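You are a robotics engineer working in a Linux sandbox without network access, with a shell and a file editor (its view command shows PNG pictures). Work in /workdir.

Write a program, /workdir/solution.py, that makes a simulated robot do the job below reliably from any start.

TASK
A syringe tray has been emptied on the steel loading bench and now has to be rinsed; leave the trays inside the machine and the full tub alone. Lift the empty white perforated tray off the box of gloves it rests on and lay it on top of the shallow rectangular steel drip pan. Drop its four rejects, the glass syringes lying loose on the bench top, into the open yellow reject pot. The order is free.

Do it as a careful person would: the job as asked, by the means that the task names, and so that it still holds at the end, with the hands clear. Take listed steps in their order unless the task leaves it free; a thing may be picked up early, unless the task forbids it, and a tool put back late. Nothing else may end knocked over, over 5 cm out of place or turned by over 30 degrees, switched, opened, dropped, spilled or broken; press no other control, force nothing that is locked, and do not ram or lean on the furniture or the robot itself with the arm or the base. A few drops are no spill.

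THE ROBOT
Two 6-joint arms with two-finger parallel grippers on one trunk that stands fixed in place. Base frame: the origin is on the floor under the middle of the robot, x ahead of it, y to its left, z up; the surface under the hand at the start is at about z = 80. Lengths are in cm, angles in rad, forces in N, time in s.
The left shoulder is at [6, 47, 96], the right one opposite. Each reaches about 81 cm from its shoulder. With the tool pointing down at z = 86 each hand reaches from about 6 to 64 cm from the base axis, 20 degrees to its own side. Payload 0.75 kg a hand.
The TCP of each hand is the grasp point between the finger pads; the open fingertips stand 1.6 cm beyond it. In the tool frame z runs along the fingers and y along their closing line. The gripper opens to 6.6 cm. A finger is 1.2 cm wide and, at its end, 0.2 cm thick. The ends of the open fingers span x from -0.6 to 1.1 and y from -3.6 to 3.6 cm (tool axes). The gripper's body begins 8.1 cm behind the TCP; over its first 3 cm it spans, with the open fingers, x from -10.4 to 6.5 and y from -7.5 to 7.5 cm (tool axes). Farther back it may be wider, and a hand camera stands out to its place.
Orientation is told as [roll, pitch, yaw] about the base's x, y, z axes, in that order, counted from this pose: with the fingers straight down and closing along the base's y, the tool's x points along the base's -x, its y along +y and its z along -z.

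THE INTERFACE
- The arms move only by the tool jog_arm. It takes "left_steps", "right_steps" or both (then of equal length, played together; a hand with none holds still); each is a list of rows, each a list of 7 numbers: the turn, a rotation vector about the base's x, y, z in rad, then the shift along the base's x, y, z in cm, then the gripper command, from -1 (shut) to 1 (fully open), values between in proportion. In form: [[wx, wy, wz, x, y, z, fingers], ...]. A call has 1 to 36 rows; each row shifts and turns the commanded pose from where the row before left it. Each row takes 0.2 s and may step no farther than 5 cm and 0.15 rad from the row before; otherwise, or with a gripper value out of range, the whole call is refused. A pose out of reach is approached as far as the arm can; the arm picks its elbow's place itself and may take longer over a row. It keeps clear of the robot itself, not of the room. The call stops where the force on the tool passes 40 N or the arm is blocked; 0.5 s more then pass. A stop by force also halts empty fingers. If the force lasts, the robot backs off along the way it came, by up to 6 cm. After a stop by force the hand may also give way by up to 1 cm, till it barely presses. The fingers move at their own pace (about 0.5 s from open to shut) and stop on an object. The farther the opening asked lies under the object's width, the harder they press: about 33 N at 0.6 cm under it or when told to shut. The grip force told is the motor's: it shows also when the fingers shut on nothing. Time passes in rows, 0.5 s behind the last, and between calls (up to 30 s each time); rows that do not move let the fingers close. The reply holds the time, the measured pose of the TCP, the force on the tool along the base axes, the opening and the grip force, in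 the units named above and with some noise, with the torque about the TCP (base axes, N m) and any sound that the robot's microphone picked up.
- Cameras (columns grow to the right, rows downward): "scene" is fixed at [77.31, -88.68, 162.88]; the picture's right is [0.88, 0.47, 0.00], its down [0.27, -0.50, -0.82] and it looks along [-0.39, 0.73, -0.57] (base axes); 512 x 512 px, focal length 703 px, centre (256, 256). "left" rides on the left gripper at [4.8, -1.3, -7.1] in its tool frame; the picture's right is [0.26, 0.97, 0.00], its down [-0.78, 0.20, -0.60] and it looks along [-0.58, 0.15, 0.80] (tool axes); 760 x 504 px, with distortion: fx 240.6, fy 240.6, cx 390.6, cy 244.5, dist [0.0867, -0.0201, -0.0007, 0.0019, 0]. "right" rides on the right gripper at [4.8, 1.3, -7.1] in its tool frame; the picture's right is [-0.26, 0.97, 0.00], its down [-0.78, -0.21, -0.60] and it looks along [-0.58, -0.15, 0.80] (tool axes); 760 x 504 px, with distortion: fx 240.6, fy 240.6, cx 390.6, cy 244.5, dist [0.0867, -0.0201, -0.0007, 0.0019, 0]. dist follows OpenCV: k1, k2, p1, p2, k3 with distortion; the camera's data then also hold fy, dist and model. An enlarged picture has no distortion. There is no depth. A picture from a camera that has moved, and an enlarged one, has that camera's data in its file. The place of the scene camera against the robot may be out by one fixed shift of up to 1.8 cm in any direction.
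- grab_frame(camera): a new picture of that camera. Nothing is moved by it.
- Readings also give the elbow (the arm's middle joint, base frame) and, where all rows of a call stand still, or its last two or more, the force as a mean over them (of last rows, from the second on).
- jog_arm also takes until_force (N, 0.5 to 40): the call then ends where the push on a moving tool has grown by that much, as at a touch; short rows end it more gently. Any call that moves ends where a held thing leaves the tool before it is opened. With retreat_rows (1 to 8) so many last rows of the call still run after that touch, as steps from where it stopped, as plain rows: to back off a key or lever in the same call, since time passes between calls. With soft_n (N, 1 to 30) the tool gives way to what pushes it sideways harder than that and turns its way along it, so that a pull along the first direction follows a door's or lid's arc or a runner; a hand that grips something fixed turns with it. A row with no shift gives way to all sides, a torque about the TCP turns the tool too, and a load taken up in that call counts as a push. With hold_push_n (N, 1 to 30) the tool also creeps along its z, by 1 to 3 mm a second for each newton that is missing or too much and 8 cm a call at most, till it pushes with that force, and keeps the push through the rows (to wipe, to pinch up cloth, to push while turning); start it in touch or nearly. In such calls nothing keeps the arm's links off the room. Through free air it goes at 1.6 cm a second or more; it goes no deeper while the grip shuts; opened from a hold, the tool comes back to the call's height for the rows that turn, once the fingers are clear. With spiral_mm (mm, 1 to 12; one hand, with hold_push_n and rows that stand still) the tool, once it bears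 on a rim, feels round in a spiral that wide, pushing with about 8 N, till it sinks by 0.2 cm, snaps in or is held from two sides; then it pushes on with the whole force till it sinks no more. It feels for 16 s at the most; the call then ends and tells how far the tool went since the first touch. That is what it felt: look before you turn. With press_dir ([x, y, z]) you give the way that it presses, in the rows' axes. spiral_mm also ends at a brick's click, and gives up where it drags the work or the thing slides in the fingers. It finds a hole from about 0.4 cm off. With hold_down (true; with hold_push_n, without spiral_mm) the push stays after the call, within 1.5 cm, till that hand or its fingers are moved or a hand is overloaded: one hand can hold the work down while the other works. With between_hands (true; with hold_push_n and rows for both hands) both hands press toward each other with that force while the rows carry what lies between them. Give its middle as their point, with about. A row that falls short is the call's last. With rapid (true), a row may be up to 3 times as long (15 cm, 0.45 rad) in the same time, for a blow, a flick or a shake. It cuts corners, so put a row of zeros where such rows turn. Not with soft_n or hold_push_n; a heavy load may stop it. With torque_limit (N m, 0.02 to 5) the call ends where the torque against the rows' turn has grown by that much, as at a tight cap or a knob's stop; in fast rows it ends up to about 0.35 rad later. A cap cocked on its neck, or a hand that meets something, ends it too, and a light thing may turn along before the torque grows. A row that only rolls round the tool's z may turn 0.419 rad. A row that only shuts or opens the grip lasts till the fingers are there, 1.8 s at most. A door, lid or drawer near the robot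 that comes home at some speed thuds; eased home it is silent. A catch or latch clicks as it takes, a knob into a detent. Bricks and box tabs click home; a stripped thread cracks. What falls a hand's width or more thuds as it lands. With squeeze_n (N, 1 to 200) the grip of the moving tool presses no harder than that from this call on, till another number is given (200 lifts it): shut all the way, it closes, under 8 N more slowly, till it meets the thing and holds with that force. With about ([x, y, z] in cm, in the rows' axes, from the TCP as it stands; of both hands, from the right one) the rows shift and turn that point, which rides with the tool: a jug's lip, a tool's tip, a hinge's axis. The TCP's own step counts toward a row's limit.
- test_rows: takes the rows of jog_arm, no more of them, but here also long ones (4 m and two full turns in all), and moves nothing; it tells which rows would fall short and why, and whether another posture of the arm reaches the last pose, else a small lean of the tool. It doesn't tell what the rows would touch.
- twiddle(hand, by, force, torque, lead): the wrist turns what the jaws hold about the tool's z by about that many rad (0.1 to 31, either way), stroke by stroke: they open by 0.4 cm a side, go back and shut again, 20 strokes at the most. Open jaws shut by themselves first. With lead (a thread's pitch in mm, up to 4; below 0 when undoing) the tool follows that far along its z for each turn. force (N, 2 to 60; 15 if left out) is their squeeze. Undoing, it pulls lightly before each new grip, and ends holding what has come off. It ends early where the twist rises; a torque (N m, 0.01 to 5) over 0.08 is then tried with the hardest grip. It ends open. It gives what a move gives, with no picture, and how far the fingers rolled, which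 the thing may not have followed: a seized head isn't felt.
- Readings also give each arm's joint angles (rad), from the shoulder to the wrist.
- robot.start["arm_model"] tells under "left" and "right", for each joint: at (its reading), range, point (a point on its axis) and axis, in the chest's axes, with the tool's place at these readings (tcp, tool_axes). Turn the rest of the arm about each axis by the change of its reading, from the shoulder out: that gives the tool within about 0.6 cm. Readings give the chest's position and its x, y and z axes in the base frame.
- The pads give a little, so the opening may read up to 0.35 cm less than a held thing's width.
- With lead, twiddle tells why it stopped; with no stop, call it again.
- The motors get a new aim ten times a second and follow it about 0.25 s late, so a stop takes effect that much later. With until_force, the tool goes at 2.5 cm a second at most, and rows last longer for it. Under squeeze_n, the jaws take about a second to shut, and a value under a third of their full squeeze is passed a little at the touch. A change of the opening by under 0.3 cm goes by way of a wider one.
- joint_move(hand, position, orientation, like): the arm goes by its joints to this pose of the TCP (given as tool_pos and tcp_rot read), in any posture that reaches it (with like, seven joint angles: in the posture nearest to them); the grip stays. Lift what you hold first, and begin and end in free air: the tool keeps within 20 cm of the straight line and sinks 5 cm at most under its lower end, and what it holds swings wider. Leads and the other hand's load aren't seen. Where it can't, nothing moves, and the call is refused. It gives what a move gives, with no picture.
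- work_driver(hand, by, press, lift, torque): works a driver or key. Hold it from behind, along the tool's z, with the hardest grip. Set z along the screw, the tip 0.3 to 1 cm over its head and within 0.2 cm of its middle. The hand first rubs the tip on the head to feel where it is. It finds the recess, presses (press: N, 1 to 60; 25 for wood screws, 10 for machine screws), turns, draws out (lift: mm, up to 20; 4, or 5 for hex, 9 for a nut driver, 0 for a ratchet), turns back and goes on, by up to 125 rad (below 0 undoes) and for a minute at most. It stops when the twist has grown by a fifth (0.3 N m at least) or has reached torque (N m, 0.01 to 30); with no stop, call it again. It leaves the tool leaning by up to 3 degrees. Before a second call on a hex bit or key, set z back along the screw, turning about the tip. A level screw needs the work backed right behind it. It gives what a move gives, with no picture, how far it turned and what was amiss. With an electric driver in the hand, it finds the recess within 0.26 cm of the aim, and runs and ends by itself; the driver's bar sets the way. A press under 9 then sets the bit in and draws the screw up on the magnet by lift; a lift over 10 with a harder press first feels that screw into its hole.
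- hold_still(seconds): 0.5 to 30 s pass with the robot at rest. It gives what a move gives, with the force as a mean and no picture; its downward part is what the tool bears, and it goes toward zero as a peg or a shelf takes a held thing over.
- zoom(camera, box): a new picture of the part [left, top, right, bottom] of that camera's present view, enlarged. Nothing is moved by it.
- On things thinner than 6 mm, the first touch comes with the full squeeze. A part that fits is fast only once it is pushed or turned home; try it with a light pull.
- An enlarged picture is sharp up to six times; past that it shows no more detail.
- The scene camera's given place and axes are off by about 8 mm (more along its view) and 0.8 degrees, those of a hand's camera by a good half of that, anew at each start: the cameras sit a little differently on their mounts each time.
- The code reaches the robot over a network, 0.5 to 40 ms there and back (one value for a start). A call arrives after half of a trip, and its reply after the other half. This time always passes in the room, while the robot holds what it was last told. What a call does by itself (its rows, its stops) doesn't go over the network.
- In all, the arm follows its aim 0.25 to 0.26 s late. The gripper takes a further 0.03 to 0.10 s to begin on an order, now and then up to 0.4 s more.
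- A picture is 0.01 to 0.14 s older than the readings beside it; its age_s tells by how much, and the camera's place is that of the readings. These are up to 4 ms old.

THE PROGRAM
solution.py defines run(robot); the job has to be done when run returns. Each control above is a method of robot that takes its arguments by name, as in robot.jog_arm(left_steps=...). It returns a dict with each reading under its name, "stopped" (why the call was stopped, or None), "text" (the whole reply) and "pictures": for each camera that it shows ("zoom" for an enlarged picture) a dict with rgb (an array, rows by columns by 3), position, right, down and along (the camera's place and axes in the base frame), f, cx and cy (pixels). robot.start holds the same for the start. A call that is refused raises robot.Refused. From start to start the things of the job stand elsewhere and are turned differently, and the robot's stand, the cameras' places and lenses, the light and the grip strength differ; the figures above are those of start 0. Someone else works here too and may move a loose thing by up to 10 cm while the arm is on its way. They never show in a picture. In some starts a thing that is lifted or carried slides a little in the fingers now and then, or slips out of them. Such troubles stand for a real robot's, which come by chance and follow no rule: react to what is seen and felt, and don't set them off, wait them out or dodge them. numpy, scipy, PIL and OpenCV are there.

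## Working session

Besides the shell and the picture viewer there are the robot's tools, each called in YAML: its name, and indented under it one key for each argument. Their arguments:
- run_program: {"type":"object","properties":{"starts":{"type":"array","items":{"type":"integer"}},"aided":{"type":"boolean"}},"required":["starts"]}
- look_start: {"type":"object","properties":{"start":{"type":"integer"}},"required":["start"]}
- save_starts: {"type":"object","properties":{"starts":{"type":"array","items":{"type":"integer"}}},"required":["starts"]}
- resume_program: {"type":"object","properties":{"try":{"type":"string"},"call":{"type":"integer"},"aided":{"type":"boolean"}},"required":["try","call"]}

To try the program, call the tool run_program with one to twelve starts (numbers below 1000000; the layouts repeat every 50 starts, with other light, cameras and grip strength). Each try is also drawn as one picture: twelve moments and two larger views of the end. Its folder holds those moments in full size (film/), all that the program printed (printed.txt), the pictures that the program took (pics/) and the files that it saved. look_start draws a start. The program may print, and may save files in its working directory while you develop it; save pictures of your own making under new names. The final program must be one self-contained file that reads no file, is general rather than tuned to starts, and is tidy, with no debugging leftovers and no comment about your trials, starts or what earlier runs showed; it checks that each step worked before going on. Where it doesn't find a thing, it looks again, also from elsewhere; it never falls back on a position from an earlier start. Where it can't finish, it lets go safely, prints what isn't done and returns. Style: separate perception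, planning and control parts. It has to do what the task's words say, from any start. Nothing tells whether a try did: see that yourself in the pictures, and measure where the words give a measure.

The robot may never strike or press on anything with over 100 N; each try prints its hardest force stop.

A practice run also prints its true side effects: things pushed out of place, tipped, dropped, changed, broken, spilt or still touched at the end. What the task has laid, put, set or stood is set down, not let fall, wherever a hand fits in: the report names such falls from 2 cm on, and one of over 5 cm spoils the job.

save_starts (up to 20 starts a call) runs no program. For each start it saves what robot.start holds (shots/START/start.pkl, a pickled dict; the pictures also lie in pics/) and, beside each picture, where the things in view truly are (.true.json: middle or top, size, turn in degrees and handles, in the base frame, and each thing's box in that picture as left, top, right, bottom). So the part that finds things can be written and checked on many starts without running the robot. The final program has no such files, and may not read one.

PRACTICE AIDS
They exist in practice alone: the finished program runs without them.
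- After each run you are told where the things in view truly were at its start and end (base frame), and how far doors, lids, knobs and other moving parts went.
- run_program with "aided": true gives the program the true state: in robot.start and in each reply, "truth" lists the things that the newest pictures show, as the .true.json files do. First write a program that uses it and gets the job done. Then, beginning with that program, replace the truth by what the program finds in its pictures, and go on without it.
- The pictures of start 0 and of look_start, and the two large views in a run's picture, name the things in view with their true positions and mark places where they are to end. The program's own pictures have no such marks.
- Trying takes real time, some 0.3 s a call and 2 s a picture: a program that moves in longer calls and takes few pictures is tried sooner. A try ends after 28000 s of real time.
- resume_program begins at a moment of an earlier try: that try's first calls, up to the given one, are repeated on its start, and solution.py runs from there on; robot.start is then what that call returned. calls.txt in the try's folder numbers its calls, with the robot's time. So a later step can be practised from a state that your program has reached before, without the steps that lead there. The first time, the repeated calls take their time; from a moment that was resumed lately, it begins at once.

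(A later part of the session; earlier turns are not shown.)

View /workdir/dev/m.png

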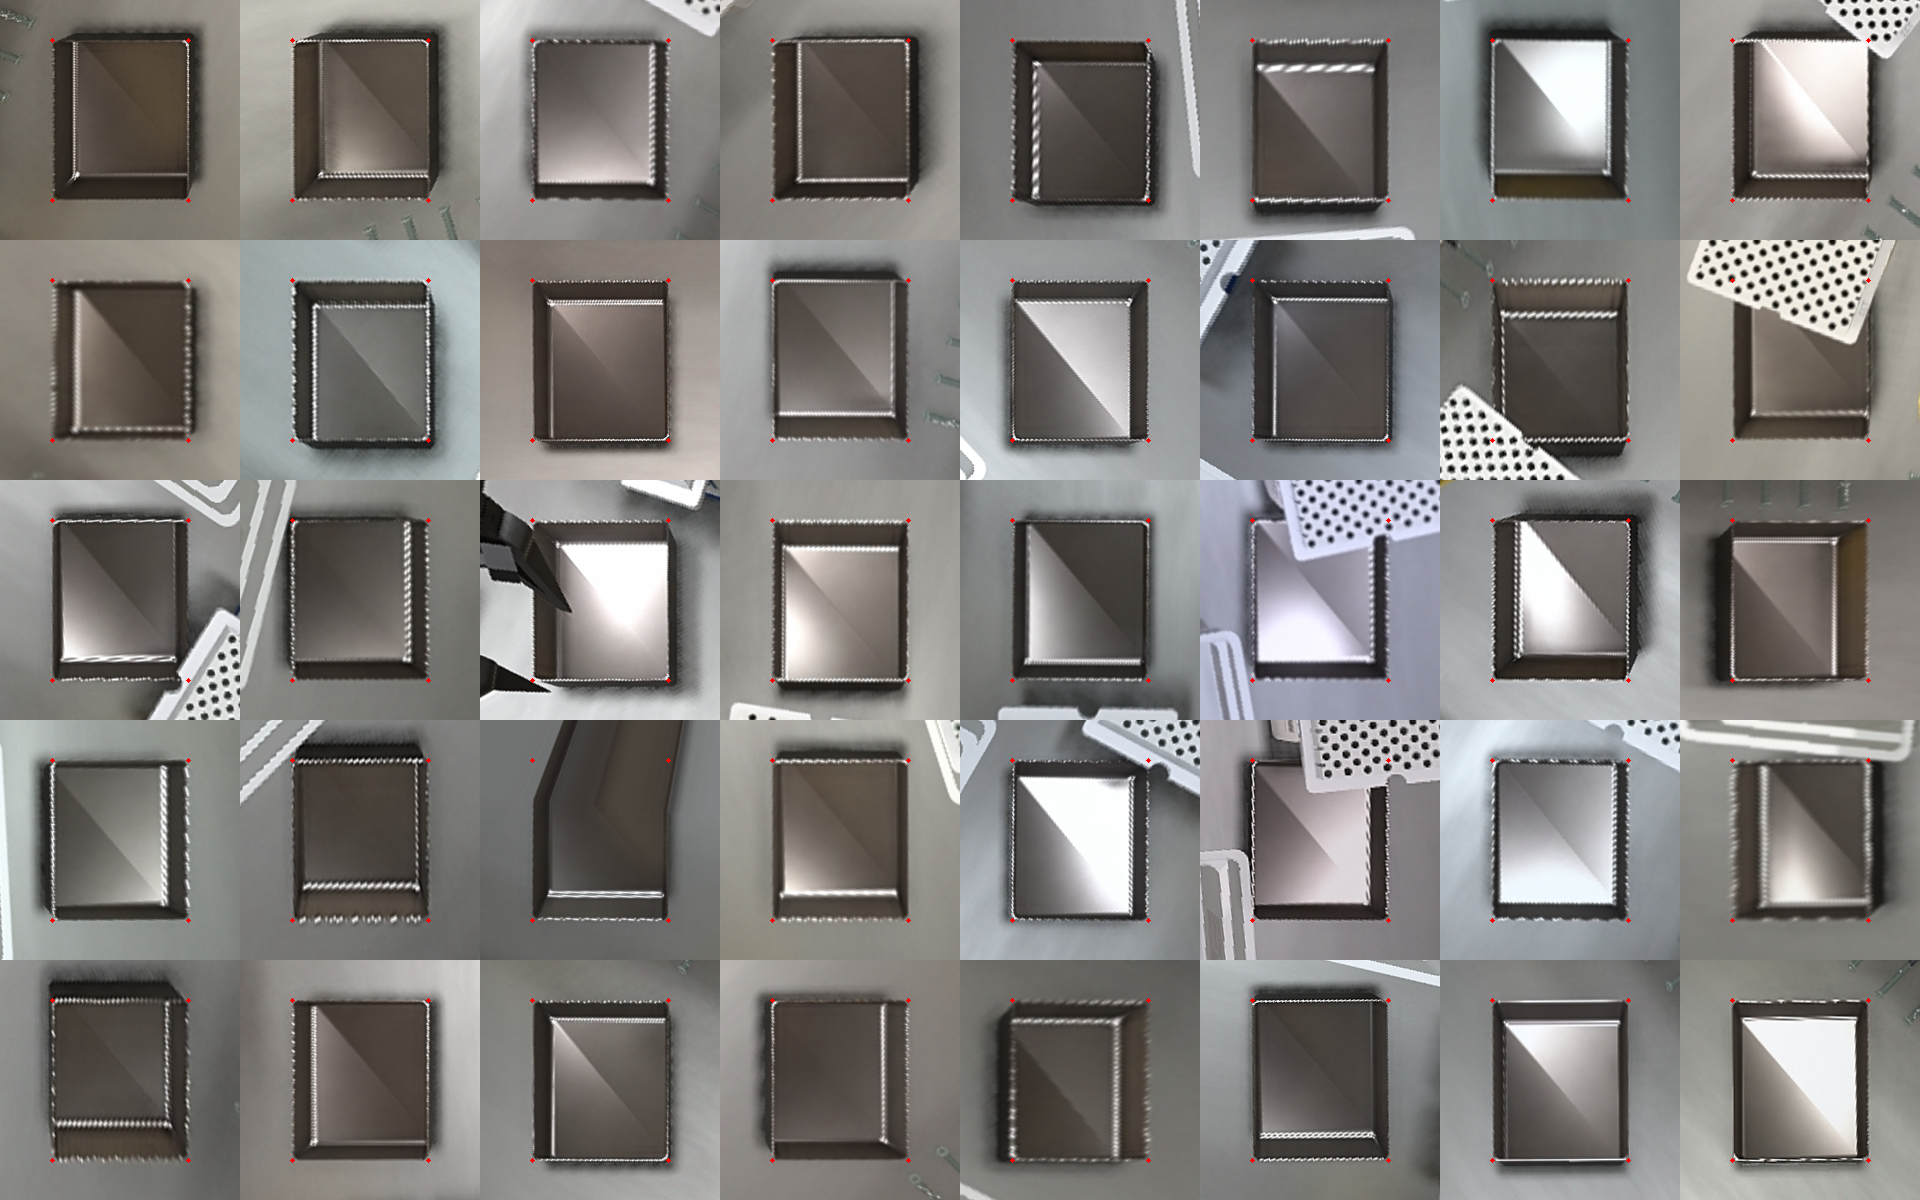

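View /workdir/dev/m2.png

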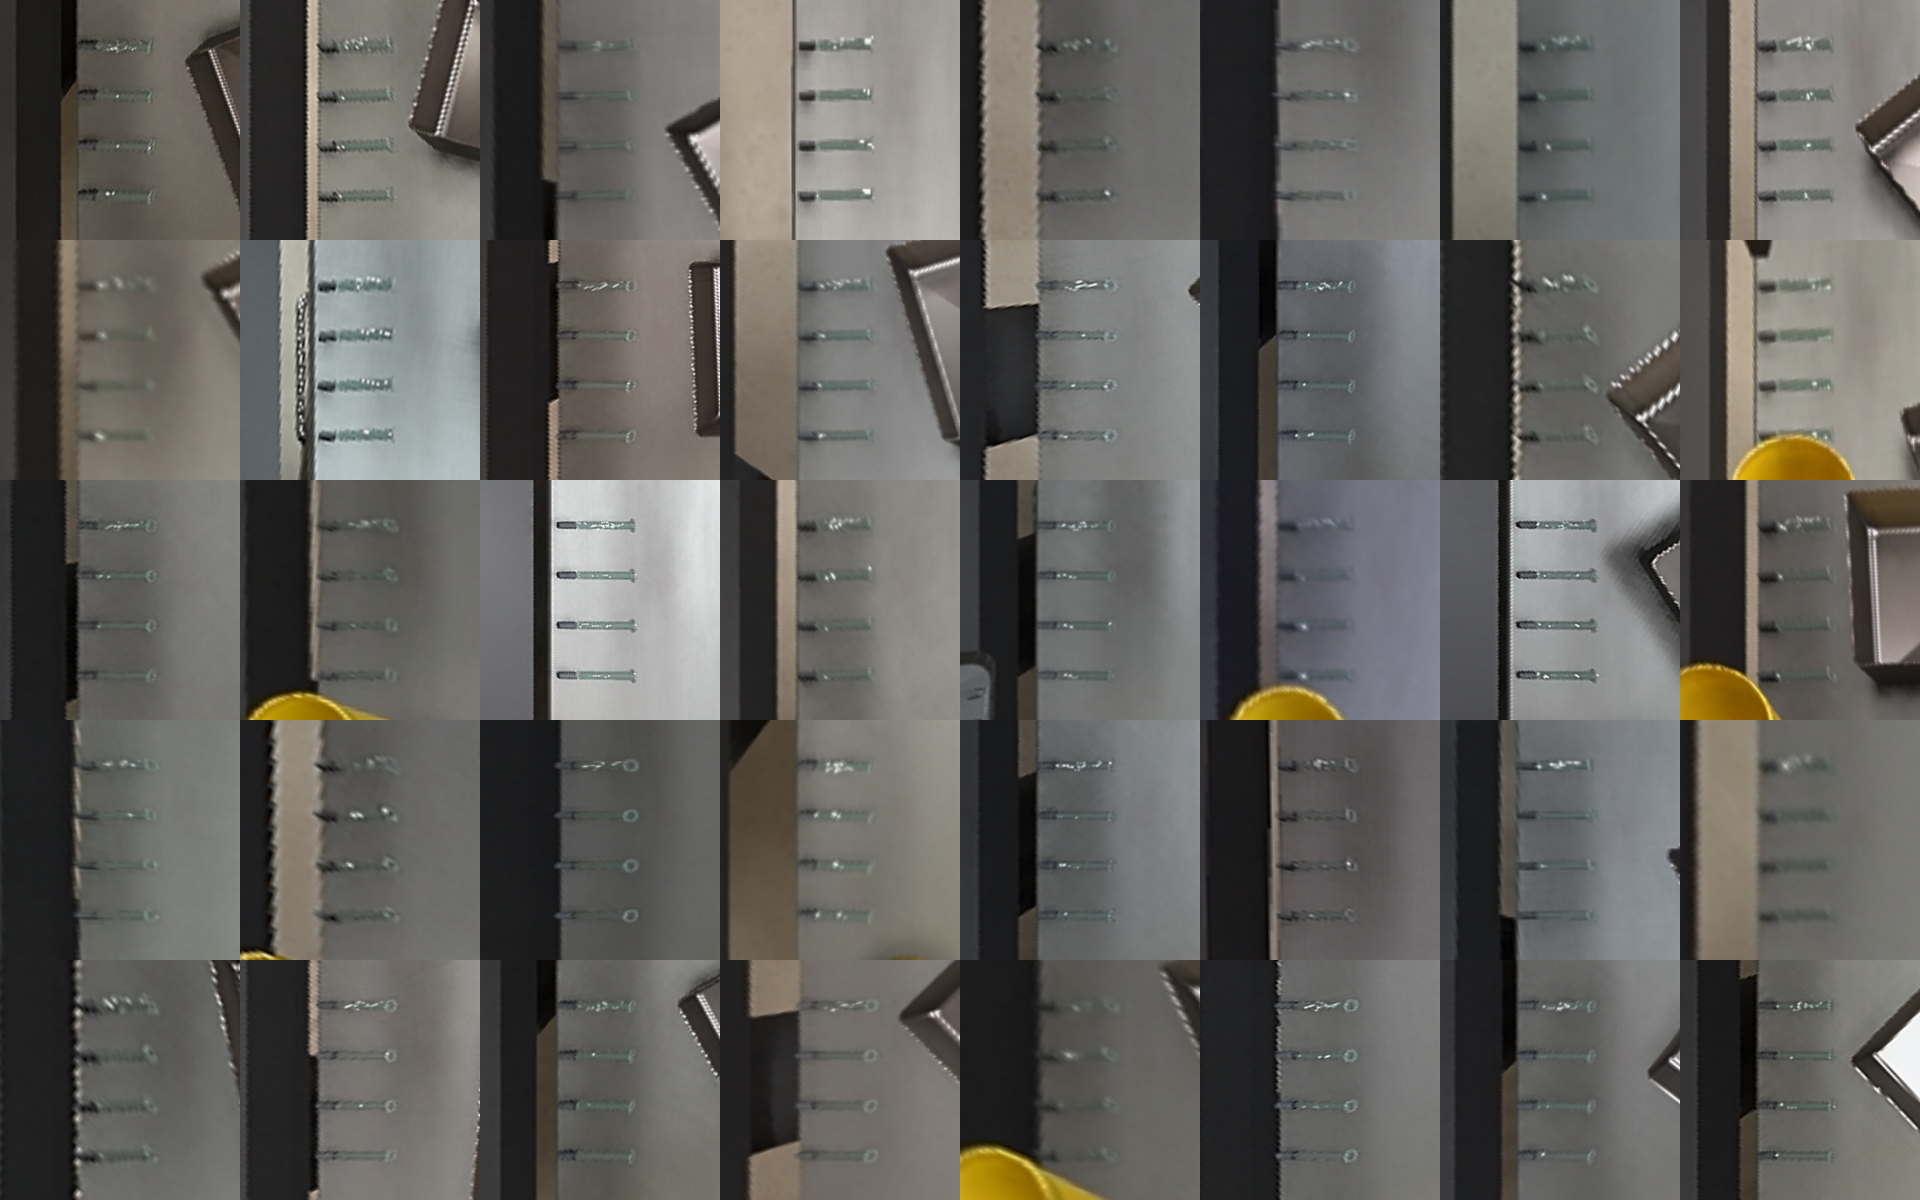

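```bash
cd /workdir; ls; ls dev dev/src runs; cat dev/src/a_geom.py dev/src/b_cam.py
```

```text
dev
pics
runs
shots
solution.py
start0
dev:
D.pkl
cache
cam.py
common.py
e1.py
e2.py
e3.py
e4.py
lat.py
lib0.py
m.png
m2.png
mont.py
src
summ.py
t1.py
t2.py
t3.py
t4.py

dev/src:
a_geom.py
b_cam.py
c_tray.py
k_kin.py
x_arm.py

runs:
002_start1
004_start0
005_start2
006_start2
007_start2
008_start8
import cv2
import numpy as np
from scipy.optimize import least_squares
from scipy.spatial import cKDTree
from scipy.spatial.transform import Rotation

# Lengths are in cm and angles in rad. A pose is a 4 x 4 matrix in the base frame.
BENCH_Z = 80.0
BOX_HALF, BOX_HEIGHT = np.array([10.75, 6.1]), 6.6
PAN_HALF, PAN_HEIGHT = np.array([8.5, 10.0]), 2.8
POT_RADIUS, POT_HEIGHT = 5.4, 11.7
TRAY_HALF, TRAY_HEIGHT = np.array([10.6, 12.0]), 1.9
HOLE_GRID, HOLE_PITCH = np.array([16, 20]), np.array([1.16, 1.01])
FINGER_TIP = 1.6
FULL_OPENING = 6.6
UP = np.array([0.0, 0.0, 1.0])
TOOL_DOWN = np.diag([-1.0, 1.0, -1.0])


# --------------------------------------------------------------------------- geometry

def turn(vector):
    return Rotation.from_rotvec(np.asarray(vector, float)).as_matrix()


def turn_vector(matrix):
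    return Rotation.from_matrix(matrix).as_rotvec()


def make_pose(position, axes=np.eye(3)):
    pose = np.eye(4)
    pose[:3, :3], pose[:3, 3] = axes, position
    return pose


def flat_pose(xy, z, yaw=0.0):
    return make_pose([xy[0], xy[1], z], turn(yaw * UP))


def shifted(pose, shift):
    return make_pose(pose[:3, 3] + shift, pose[:3, :3])


def turned_about(pose, point, vector):
    axes = turn(vector)
    return make_pose(point - axes @ point, axes) @ pose


def transform(pose, points):
    return np.asarray(points, float) @ pose[:3, :3].T + pose[:3, 3]


def inverse(pose):
    return np.linalg.inv(pose)


def length(vector):
    return np.linalg.norm(vector, axis=-1)


def heading(azimuth):
    return np.array([np.cos(azimuth), np.sin(azimuth), 0.0])


def azimuth_of(vector):
    return np.arctan2(vector[1], vector[0])


def wrap(angle, period=2 * np.pi):
    return (angle + period / 2) % period - period / 2


def tilt_of(pose):
    return np.arccos(np.clip(pose[2, 2], -1, 1))


def levelling(normal):
    """The smallest rotation that turns a normal upright."""
    axis = np.cross(normal, UP)
    return turn(axis * np.arctan2(length(axis), normal[2]) / max(length(axis), 1e-9))


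def tool_axes(azimuth, dip, roll=0.0):
    """Tool pointing along azimuth, dip under the horizon; at roll 0 its fingers close level."""
    return turn(azimuth * UP) @ turn([0, dip - np.pi / 2, 0]) @ TOOL_DOWN @ turn(roll * UP)


def pose_gap(start, end):
    """The shift and the rotation vector that lead from one pose to another."""
    return end[:3, 3] - start[:3, 3], turn_vector(end[:3, :3] @ start[:3, :3].T)


def blend(start, end, share):
    shift, rotation = pose_gap(start, end)
    return make_pose(start[:3, 3] + share * shift, turn(share * rotation) @ start[:3, :3])


# --------------------------------------------------------------------------- perception

class Camera:
    """A picture with the pose and the lens of the camera that took it."""

    def __init__(self, picture):
        self.rgb = np.asarray(picture["rgb"])[..., :3].astype(np.float32)
        u, _, vt = np.linalg.svd(np.array([picture[k] for k in ("right", "down", "along")], float).T)
        self.pose = make_pose(picture["position"], u @ vt)
        self.focal = np.array([picture["f"], picture.get("fy", picture["f"])], float)
        self.centre = np.array([picture["cx"], picture["cy"]], float)
        self.dist = np.array(picture.get("dist", np.zeros(5)), float)
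        self.size = np.array(self.rgb.shape[1::-1])

    def project(self, points):
        """Pixels of points; those behind or far beside the camera get a negative column."""
        local = transform(inverse(self.pose), points)
        depth = np.maximum(local[..., 2], 1e-3)
        x, y = local[..., 0] / depth, local[..., 1] / depth
        beside = x * x + y * y > 3.5
        x, y = np.where(beside, 0, x), np.where(beside, 0, y)
        r2 = x * x + y * y
        k1, k2, p1, p2, k3 = self.dist
        gain = 1 + r2 * (k1 + r2 * (k2 + r2 * k3))
        pixels = np.stack([x * gain + 2 * p1 * x * y + p2 * (r2 + 2 * x * x),
                           y * gain + 2 * p2 * x * y + p1 * (r2 + 2 * y * y)], -1) * self.focal + self.centre
        return np.where(beside[..., None], -1e4, pixels)

    def sees(self, points):
        pixels = self.project(points)
        return np.all((pixels >= 1) & (pixels <= self.size - 2), axis=-1)

    def sample(self, points, image=None):
        """Values of the picture (or of an image of its size) at a 2-D array of points."""
        pixels = (self.project(points) - 0.5).astype(np.float32)
        return cv2.remap(self.rgb if image is None else image, pixels, None, cv2.INTER_LINEAR,
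                         borderMode=cv2.BORDER_REPLICATE)


class PlanView:
    """A picture redrawn on the x-y plane of a pose, at `scale` pixels a cm."""

    def __init__(self, camera, plane, half, scale):
        self.plane, self.scale = plane, scale
        self.half = np.broadcast_to(np.asarray(half, float), 2)
        x, y = np.meshgrid(*[np.arange(-h, h, 1 / scale) for h in self.half])
        self.points = transform(plane, np.stack([x, y, np.zeros_like(x)], -1))
        self.rgb = camera.sample(self.points)
        self.seen = camera.sees(self.points)
        self.grey = self.rgb.mean(axis=2)

    def blur(self, image, sigma):
        return cv2.GaussianBlur(image, (0, 0), sigma * self.scale)

    def local(self, pixels):
        return np.asarray(pixels, float) / self.scale - self.half

    def world(self, local):
        local = np.atleast_2d(local)
        return transform(self.plane, np.c_[local, np.zeros(len(local))])

    def read(self, image, local):
        pixels = ((np.asarray(local) + self.half) * self.scale).astype(np.float32)
        return cv2.remap(image, pixels.reshape(1, -1, 2), None, cv2.INTER_LINEAR)[0]


def peaks(score, radius, least):
    """Local maxima of an image as (column, row), to a fraction of a pixel, strongest first."""
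    top = (score >= cv2.dilate(score, np.ones((2 * radius + 1,) * 2, np.uint8))) & (score > least)
    row, col = np.nonzero(top[1:-1, 1:-1])
    order = np.argsort(-score[row + 1, col + 1])
    row, col = row[order] + 1, col[order] + 1

    def offset(before, after):
        return 0.5 * (after - before) / np.maximum(2 * score[row, col] - before - after, 1e-9)

    return np.c_[col + offset(score[row, col - 1], score[row, col + 1]),
                 row + offset(score[row - 1, col], score[row + 1, col])]
```

```bash
cd /workdir; cat dev/src/c_tray.py dev/src/k_kin.py dev/src/x_arm.py dev/common.py dev/mont.py
```

```text
def tray_holes():
    """Grid numbers of the tray's holes: every other node of the grid."""
    nodes = np.indices(HOLE_GRID).reshape(2, -1).T
    return nodes[nodes.sum(axis=1) % 2 == 1]


def hole_places(numbers):
    return np.c_[(numbers - (HOLE_GRID - 1) / 2) * HOLE_PITCH, np.zeros(len(numbers))]


def hole_contrast(view):
    """How much darker each place of a plan view is than the ring around it."""
    core, ring = view.blur(view.grey, 0.25), view.blur(view.grey, 0.6)
    return np.where(view.seen, (ring - core) / (ring + 30), 0).astype(np.float32)


def grow_lattice(spots, seed, tree):
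    """Numbers the spots that continue the staggered grid around a seed; None if there is none."""
    distance, near = tree.query(spots[seed], 5)
    if distance[1] < 1.0 or distance[4] > 2.1:
        return None
    arms = spots[near[1:]] - spots[seed]
    order = np.argsort(np.arctan2(arms[:, 1], arms[:, 0]))
    if length(arms[order[:2]] + arms[order[2:]]).max() > 0.2:
        return None
    members = np.r_[seed, near[1:][order]]
    numbers = np.array([[0, 0], [1, 1], [-1, 1], [-1, -1], [1, -1]], float)
    for _ in range(12):
        if len(members) < 15:
            affine = np.linalg.lstsq(np.c_[spots[members], np.ones(len(members))], numbers, rcond=None)[0]
            mapping = np.vstack([affine.T, [0, 0, 1]])
        else:
            mapping = cv2.findHomography(spots[members], numbers)[0]
        if mapping is None:
            return None
        mapped = cv2.perspectiveTransform(spots[None], mapping)[0]
        diagonal = np.array([[1, 1], [1, -1]])
        nodes = np.round(mapped @ diagonal / 2) @ diagonal
        good = (length(mapped - nodes) < 0.22) & (cKDTree(numbers).query(nodes)[0] < 3.2)
        if good.sum() < 5:
            return None
        members, numbers = np.nonzero(good)[0], nodes[good]
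    return members, numbers


def fit_grid_pose(camera, model, seen, plane):
    """Pose of flat model points, given where their sight lines cross a nearby plane."""
    local = transform(inverse(plane), seen)[:, :2]
    a, b = model[:, :2] - model[:, :2].mean(axis=0), local - local.mean(axis=0)
    yaw = np.arctan2((a[:, 0] * b[:, 1] - a[:, 1] * b[:, 0]).sum(), (a * b).sum())
    start = plane @ flat_pose(local.mean(axis=0) - (turn(yaw * UP) @ model.mean(axis=0))[:2], 0, yaw)
    eye, to_plane = transform(inverse(plane), camera.pose[:3, 3]), inverse(plane) @ start

    def misfit(step):
        rays = transform(to_plane @ make_pose(step[:3], turn(step[3:])), model) - eye
        return (eye[:2] - rays[:, :2] * eye[2] / rays[:, 2:] - local).ravel()

    fit = least_squares(misfit, np.zeros(6), loss="cauchy", f_scale=0.03, x_scale=[1, 1, 1, 0.1, 0.1, 0.1])
    return start @ make_pose(fit.x[:3], turn(fit.x[3:])), np.median(length(fit.fun.reshape(-1, 2)))


def locate_grid(camera, view, spots, numbers):
    """Pose of the tray's top face from a numbered patch of its holes."""
    fits = []
    for nodes in (numbers, numbers @ np.array([[0, 1], [-1, 0]])):
        nodes = nodes - nodes[np.argmin(length(nodes - nodes.mean(axis=0)))] + [7, 10]
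        pose, misfit = fit_grid_pose(camera, hole_places(nodes), view.world(spots), view.plane)
        fits.append((tilt_of(inverse(view.plane) @ pose) + 3 * misfit, pose))
    patch = min(fits, key=lambda fit: fit[0])[1]
    view = PlanView(camera, patch, 24, 8)
    contrast = hole_contrast(view)
    holes = hole_places(tray_holes())[:, :2]
    bright = view.blur(view.grey, 0.25) > 0.75 * np.percentile(view.read(view.grey, holes + [HOLE_PITCH[0], 0]), 75)
    evidence = np.where(bright & view.seen & (contrast < 0.04), -0.1, np.clip(contrast, 0, 0.15)).astype(np.float32)
    shifts = [np.array([i, j]) * HOLE_PITCH for i in range(-7, 8) for j in range(-9, 10) if (i + j) % 2 == 0]
    shift = max(shifts, key=lambda s: view.read(evidence, holes + s).sum())
    pose = patch @ flat_pose(shift, 0)
    spots = view.local(peaks(contrast, 4, 0.07))
    distance, nearest = cKDTree(holes + shift).query(spots)
    good = distance < 0.25
    if good.sum() < 30 or view.read(evidence, holes + shift).sum() < 3:
        return None
    pose, misfit = fit_grid_pose(camera, hole_places(tray_holes())[nearest[good]], view.world(spots[good]), pose)
    return (pose, good.sum()) if misfit < 0.08 else None


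def find_tray(camera, guess, half=20):
    """Pose of the tray's top face (y along its length), sought about the plane of a guess."""
    if transform(inverse(guess), camera.pose[:3, 3])[2] < 1.5:
        return None
    view = PlanView(camera, guess, half, 8)
    spots = view.local(peaks(hole_contrast(view), 4, 0.07))
    if len(spots) < 30:
        return None
    tree, tried = cKDTree(spots), np.zeros(len(spots), bool)
    for seed in np.argsort(length(spots)):
        lattice = None if tried[seed] else grow_lattice(spots, seed, tree)
        if lattice is None or len(lattice[0]) < 25:
            continue
        tried[lattice[0]] = True
        found = locate_grid(camera, view, spots[lattice[0]], lattice[1])
        if found is not None:
            pose = found[0]
            return pose @ flat_pose([0, 0], 0, np.pi * (pose[:3, 0] @ guess[:3, 0] < 0))
    return None


class Kinematics:
    """Closed-form kinematics of one arm, elbow up, with its sizes taken from the arm model."""

    STRAIGHT = np.array([[0.0, 0.0, 1.0], [0.0, 1.0, 0.0], [-1.0, 0.0, 0.0]])
    JOINTS = [0, 1, 3, 4, 5, 6]

    def __init__(self, model, chest):
        points, tcp = np.array(model["point"], float), np.array(model["tcp"], float)
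        self.shoulder = chest + points[1]
        upper_arm, forearm = points[3] - points[1], points[5] - points[3]
        self.upper_arm, self.forearm, self.hand = length(upper_arm), length(forearm), length(tcp - points[5])
        ahead = np.cross(model["axis"][1], UP)
        self.crank = np.arctan2(upper_arm @ ahead, upper_arm[2]) - model["at"][1]
        mirror = np.sign(model["axis"][0][2])
        self.signs = np.array([mirror, 1, 1, mirror, 1, mirror])
        self.limits = np.array(model["range"], float)[self.JOINTS]

    def frames(self, joints):
        """Elbow point, forearm pose at the wrist, and tool pose."""
        waist, lift, elbow, twist, bend, roll = joints * self.signs
        plane = turn(waist * UP)
        elbow_at = self.shoulder + plane @ turn([0, lift + self.crank, 0]) @ (self.upper_arm * UP)
        forearm = plane @ turn([0, lift + elbow - np.pi / 2, 0]) @ turn([twist, 0, 0])
        wrist_at = elbow_at + self.forearm * forearm[:, 0]
        axes = forearm @ turn([0, bend, 0]) @ turn([roll, 0, 0]) @ self.STRAIGHT
        return elbow_at, make_pose(wrist_at, forearm), make_pose(wrist_at + self.hand * axes[:, 2], axes)

    def pose(self, joints):
        return self.frames(joints)[2]

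    def wrist_reach(self, pose):
        return length(pose[:3, 3] - self.hand * pose[:3, 2] - self.shoulder)

    def solve(self, pose):
        """Joint angles for a tool pose with the wrist bent the usual way; None if out of reach."""
        wrist = pose[:3, 3] - self.hand * pose[:3, 2] - self.shoulder
        span, a, b = length(wrist), self.upper_arm, self.forearm
        if not abs(a - b) + 5 < span < a + b:
            return None
        waist = azimuth_of(wrist)
        lean = np.arccos(wrist[2] / span) - np.arccos((a * a + span * span - b * b) / (2 * a * span))
        fold = np.arccos((span * span - a * a - b * b) / (2 * a * b))
        rest = (turn(waist * UP) @ turn([0, lean + fold - np.pi / 2, 0])).T @ pose[:3, :3] @ self.STRAIGHT.T
        bend = np.arccos(np.clip(rest[0, 0], -1, 1))
        twist, roll = np.arctan2(rest[1, 0], -rest[2, 0]), np.arctan2(rest[0, 1], rest[0, 2])
        return np.array([waist, lean - self.crank, fold + self.crank, twist, bend, roll]) * self.signs

    def slack(self, joints):
        """How far the nearest joint is from its stop."""
        return min((joints - self.limits[:, 0]).min(), (self.limits[:, 1] - joints).min())


import pickle
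np.set_printoptions(precision=2,suppress=True,linewidth=170)
LOG=[]
class Arm:
    def __init__(s,robot,hand):
        s.robot=robot;s.h=hand;s.kin=Kinematics(robot.start['arm_model'][hand],np.array(robot.start['chest position'])) if 'arm_model' in robot.start else None
        s.take(robot.start);s.cmd=s.pose.copy();s.g=1. if s.w>6 else -1.
    def take(s,r):
        s.r=r;h=s.h
        s.pose=make_pose(r[h+'_tool_pos'],Rotation.from_euler('xyz',r[h+'_tcp_rot']).as_matrix()@TOOL_DOWN);s.w=r[h+'_gripper_width'];s.F=np.array(r[h+'_wrist_force']);s.q=np.array(r[h+'_joint angles'])[Kinematics.JOINTS];s.T=np.array(r[h+'_ft_torque'])
        s.gf=r[h+'_grasp_force'];s.p=s.pose[:3,3]
    def jog(s,rows,**k):
        r=s.robot.jog_arm(**{s.h+'_steps':[[float(x) for x in a] for a in rows]},**k);s.take(r)
        for a in rows: s.cmd=make_pose(s.cmd[:3,3]+a[3:6],turn(a[:3])@s.cmd[:3,:3])
        s.g=rows[-1][6]
        extra=[l for l in r['text'].split('\n') if not l.startswith(('left_','right_','clock','chest')) and 'joints allow' not in l]
        if extra:print('   >>',extra)
        if r['stopped'] or 'hold_push_n' in k or length(s.cmd[:3,3]-s.p)>3: print('resync',r['stopped']); s.cmd=s.pose.copy()
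        return r
    def path(s,poses,g=None,v=3.,w=.12,hold=1,**k):
        rows=[];c=s.cmd;gs=g if isinstance(g,list) else [s.g if g is None else g]*len(poses)
        for P,g in zip(poses,gs):
            d,a=pose_gap(c,P);n=int(max(1,np.ceil(length(d)/v),np.ceil(length(a)/w)));rows+=[[*(a/n),*(d/n),g]]*n;c=P
        rows+=[[0,0,0,0,0,0,g]]*hold
        while rows:
            r=s.jog(rows[:36],**k);rows=rows[36:]
            if r['stopped']:break
        return r
    def go(s,P=None,**k): return s.path([s.cmd if P is None else P],**k)
    def jgo(s,P,**k):
        q0=s.kin.solve(s.cmd);q1=s.kin.solve(P);n=int(np.abs(q1-q0).max()/.1)+1
        return s.path([s.kin.pose(q0+(q1-q0)*(i+1)/n) for i in range(n)],**k)
    def servo(s,P,tol=.2,n=3,gain=1):
        for i in range(n):
            d,a=pose_gap(s.pose,P)
            if length(d)<tol and length(a)<.02:break
            s.go(make_pose(s.cmd[:3,3]+gain*d,turn(gain*a)@s.cmd[:3,:3]))
    def show(s,t=''):
        d,a=pose_gap(s.cmd,s.pose)
        print(t,s.h,'t',s.r['clock'],'p',s.p,'p-c',d,'rot-c',np.degrees(a).round(1),'F',s.F,'T',s.T,'w',s.w,'gf',s.gf,'q',s.q)
    def pic(s,tag=''):
        r=s.robot.grab_frame(camera=s.h)
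        LOG.append(dict(tag=tag,hand=s.h,pic=r['pictures'][s.h],pose=s.pose,q=s.q,w=s.w,truth=r.get('truth')))
        s.truth=r.get('truth')
        return Camera(r['pictures'][s.h])
def thing(T,name): return [t for t in T if name in t['name']]
def scene_zoom(robot,X,h):
    u=Camera(robot.start['pictures']['scene']).project(np.array(X,float))
    u=np.clip(u,h,511-h)
    r=robot.zoom(camera='scene',box=[int(u[0]-h),int(u[1]-h),int(u[0]+h),int(u[1]+h)])
    return Camera(r['pictures']['zoom']),r
def dump(robot):
    pickle.dump(dict(log=LOG,model=robot.start.get('arm_model')),open('log.pkl','wb'))
import pickle,json,time,sys,glob,os
for n in sorted(glob.glob('/workdir/dev/src/[a-w]_*.py')): exec(compile(open(n).read(),n,'exec'))
from mont import mont
np.set_printoptions(precision=2,suppress=True,linewidth=170)
def truth(s,cams=('scene','right','left')):
    th={}
    for c in cams:
        for t in json.load(open(f'/workdir/shots/{s}/pics/000_{c}.true.json'))['things']: th[(t['name'],tuple(t['centre']))]=t
    return list(th.values())
def thing(T,name): return [t for t in T if name in t['name']]
def loadpic(f):
    p=json.load(open(f[:-4]+'.json'));p['rgb']=cv2.imread(f)[...,::-1].copy();return Camera(p)
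def scene(s):
    f=f'/workdir/dev/cache/{s}.pkl'
    if os.path.exists(f): 
        p,pose,th=pickle.load(open(f,'rb'));c=Camera(p);c.pose=pose;return c,th
    d=pickle.load(open(f'/workdir/shots/{s}/start.pkl','rb'));th=truth(s);c=Camera(d['pictures']['scene'])
    Tt=flat_pose(thing(th,'empty syringe tray')[0]['centre'],88.5);c.pose=Tt@inverse(find_tray(c,Tt))@c.pose
    os.makedirs('/workdir/dev/cache',exist_ok=True);pickle.dump((d['pictures']['scene'],c.pose,th),open(f,'wb'))
    return c,th
def bgr(x): return np.clip(x[...,::-1],0,255).astype(np.uint8).copy()
import sys,cv2,numpy as np
def mont(files,out,cols=3,w=None):
    ims=[cv2.imread(f) if isinstance(f,str) else f for f in files]
    if w: ims=[cv2.resize(i,(w,int(i.shape[0]*w/i.shape[1])),interpolation=cv2.INTER_AREA) for i in ims]
    H=max(i.shape[0] for i in ims);W=max(i.shape[1] for i in ims)
    rows=(len(ims)+cols-1)//cols
    o=np.zeros((rows*H,cols*W,3),np.uint8)
    for k,i in enumerate(ims):
        o[k//cols*H:k//cols*H+i.shape[0],k%cols*W:k%cols*W+i.shape[1]]=i
        if isinstance(files[k],str): cv2.putText(o,files[k].split('/')[-1][:-4],(k%cols*W+3,k//cols*H+14),0,.5,(0,255,0),1)
    cv2.imwrite(out,o)
if __name__=='__main__':
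    mont(sys.argv[3:],'/workdir/dev/m.png',int(sys.argv[1]),int(sys.argv[2]) or None)
```

```bash
cd /workdir; cat dev/e4.py; cat shots/0/pics/000_scene.true.json | python3 -m json.tool | head -150
```

```text
def run(robot):
    L=Arm(robot,'left');A=Arm(robot,'right');rad=np.radians
    print(L.kin.solve(L.pose),L.q,A.kin.solve(A.pose),A.q,L.kin.pose(L.q)-L.pose)
    T0=robot.start['truth']
    c=np.array(thing(T0,'empty syringe')[0]['centre']);pan=thing(T0,'pan')[0]
    tray=flat_pose(c,88.5)
    sc,_=scene_zoom(robot,c,100);fix=tray@inverse(find_tray(sc,tray))
    def watch(tag,guess):
        cam,r=scene_zoom(robot,(guess[:3,3]+L.p)/2,130);cam.pose=fix@cam.pose
        T=find_tray(cam,guess)
        t=thing(r['truth'],'empty syringe');print('   ',tag,[(x['centre'],x['yaw'],x['tilt'],x['foot_top_z']) for x in t],[(x['centre'],x['yaw']) for x in thing(r['truth'],'pan')])
        if T is not None:
            rel=inverse(L.pose)@T;print('    seen',T[:3,3],np.degrees(turn_vector(T[:3,:3])),'in tool',rel[:3,3],'normal',rel[:3,2])
        return T
    A.go(make_pose([20,-50,115],TOOL_DOWN))
    az=np.arctan2(-12,10.6);u=heading(az)
    corner=np.array([c[0]-10.6,c[1]+12,87.55])
    dip=rad(12);ax=tool_axes(az,dip,-np.pi/2)
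    grasp=make_pose(corner+u*(5.5-1.6),ax)
    L.jgo(make_pose(corner-u*2+[0,0,14],tool_axes(az,rad(35),-np.pi/2)));L.show('hi')
    for P in [make_pose(corner-u*3+[0,0,8],tool_axes(az,rad(25),-np.pi/2)),make_pose(corner-u*4+[0,0,3],ax)]:
        L.go(P,hold=2);L.show('look');cam=L.pic();T=find_tray(cam,tray)
        if T is None: print('not seen');continue
        true=tray@inverse(T)@L.pose;d,a=pose_gap(L.pose,true);print('err',d,np.degrees(a))
    rd=lambda P:make_pose(P[:3,3]-d,turn(-a)@P[:3,:3])
    P=rd(shifted(grasp,-u*7));L.go(P,v=1.5);L.servo(P);L.show('pre');L.pic();watch('pre',tray)
    P=rd(grasp);L.go(shifted(L.cmd,u*7),v=1);L.servo(P);L.show('in');L.pic();watch('in',tray)
    L.go(g=-1,squeeze_n=200,hold=3);L.show('shut');L.pic();watch('shut',tray)
    L.go(shifted(L.cmd,[0,0,4]),v=1);L.show('up4');T=watch('up',tray)
    L.go(turned_about(shifted(L.cmd,[0,0,4]),L.p,-dip*np.cross(UP,u)),v=1,w=.05,hold=3);L.show('up8');L.pic();T=watch('up',shifted(tray,[0,0,7]))
    L.go(shifted(L.cmd,[0,0,7]),v=1.5,hold=5);L.show('up15');T=watch('up',shifted(tray,[0,0,14]))
    pc=np.array([*pan['centre'][:2],82.8]);az2=rad(-50);u2=heading(az2);side=np.cross(UP,u2)
    # true tool assumed square to the tray
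    hold=inverse(make_pose(grasp[:3,3],tool_axes(az,0,-np.pi/2)))@tray
    flat=make_pose([0,0,0],tool_axes(az2,0,-np.pi/2))@hold;flat[:3,3]=pc+[0,0,1.9]
    half=np.array([10.,8.5]);ul=turn(-rad(pan['yaw'])*UP)@u2
    far=np.abs(ul[:2])@half;print('far',far,'near ray',(half/np.abs(ul[:2])).min())
    tilt=rad(10)
    goal=turned_about(flat,pc+u2*far,tilt*side)
    rel=inverse(L.pose)@T
    L.path([shifted(L.cmd,[0,0,3]),shifted(goal,[0,0,16])@inverse(rel)],v=2,w=.06,hold=2);L.show('over')
    for h in (9,4,1.5,.3):
        T=watch('h',L.pose@rel);rel=inverse(L.pose)@T
        d,a=pose_gap(L.pose,shifted(goal,[0,0,h])@inverse(rel))
        L.go(make_pose(L.cmd[:3,3]+d,turn(a)@L.cmd[:3,:3]),v=1,w=.05,hold=2);L.show('down')
    T=watch('h',L.pose@rel);rel=inverse(L.pose)@T
    print('goal',goal[:3,3])
    down=L.cmd[:3,1]
    for i in range(6):
        pivot=transform(L.cmd,[0,7.5,-8.1])
        w=1.7+(i+1)*(6.6-1.7)/6
        L.go(turned_about(L.cmd,pivot,rad(2)*side),g=w/3.3-1,hold=1);L.show('open');T=watch('o',T)
    L.go(shifted(L.cmd,-u2*6),v=.7);L.show('back');T=watch('o',T)
    L.go(shifted(L.cmd,[0,0,12]));watch('end',T)
    dump(robot)
{
    "time_s": 0.0,
    "things": [
        {
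            "name": "empty syringe tray",
            "centre": [
                52.0,
                23.0,
                87.5
            ],
            "size": [
                24.0,
                21.2,
                1.9
            ],
            "yaw": -90.0,
            "tilt": 0,
            "foot_top_z": [
                86.6,
                88.5
            ],
            "box": [
                349,
                208,
                495,
                305
            ]
        },
        {
            "name": "steel drip pan",
            "centre": [
                44.8,
                -12.3,
                81.4
            ],
            "size": [
                20.0,
                17.0,
                2.8
            ],
            "yaw": -110.0,
            "tilt": 0,
            "foot_top_z": [
                80.0,
                82.8
            ],
            "box": [
                230,
                322,
                389,
                443
            ]
        },
        {
            "name": "sound sample syringe",
            "centre": [
                25.9,
                -3.0,
                80.5
            ],
            "size": [
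                1.2,
                1.1,
                6.6
            ],
            "yaw": -90.0,
            "tilt": 92,
            "foot_top_z": [
                79.8,
                81.1
            ],
            "box": [
                227,
                311,
                254,
                324
            ]
        },
        {
            "name": "reject pot",
            "centre": [
                33.5,
                15.3,
                85.9
            ],
            "size": [
                10.8,
                10.8,
                11.7
            ],
            "yaw": -10.0,
            "tilt": 0,
            "foot_top_z": [
                80.0,
                91.7
            ],
            "box": [
                290,
                211,
                348,
                291
            ]
        },
        {
            "name": "sound sample syringe",
            "centre": [
                25.9,
                -8.0,
                80.5
            ],
            "size": [
                1.2,
                1.1,
                6.6
            ],
            "yaw": -90.0,
            "tilt": 92,
            "foot_top_z": [
                79.8,
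                81.1
            ],
            "box": [
                210,
                327,
                241,
                341
            ]
        },
        {
            "name": "sound sample syringe",
            "centre": [
                25.9,
                -13.0,
                80.5
            ],
            "size": [
                1.2,
                1.1,
                6.6
            ],
            "yaw": -90.0,
            "tilt": 92,
            "foot_top_z": [
                79.8,
                81.1
            ],
            "box": [
                197,
                343,
                226,
```

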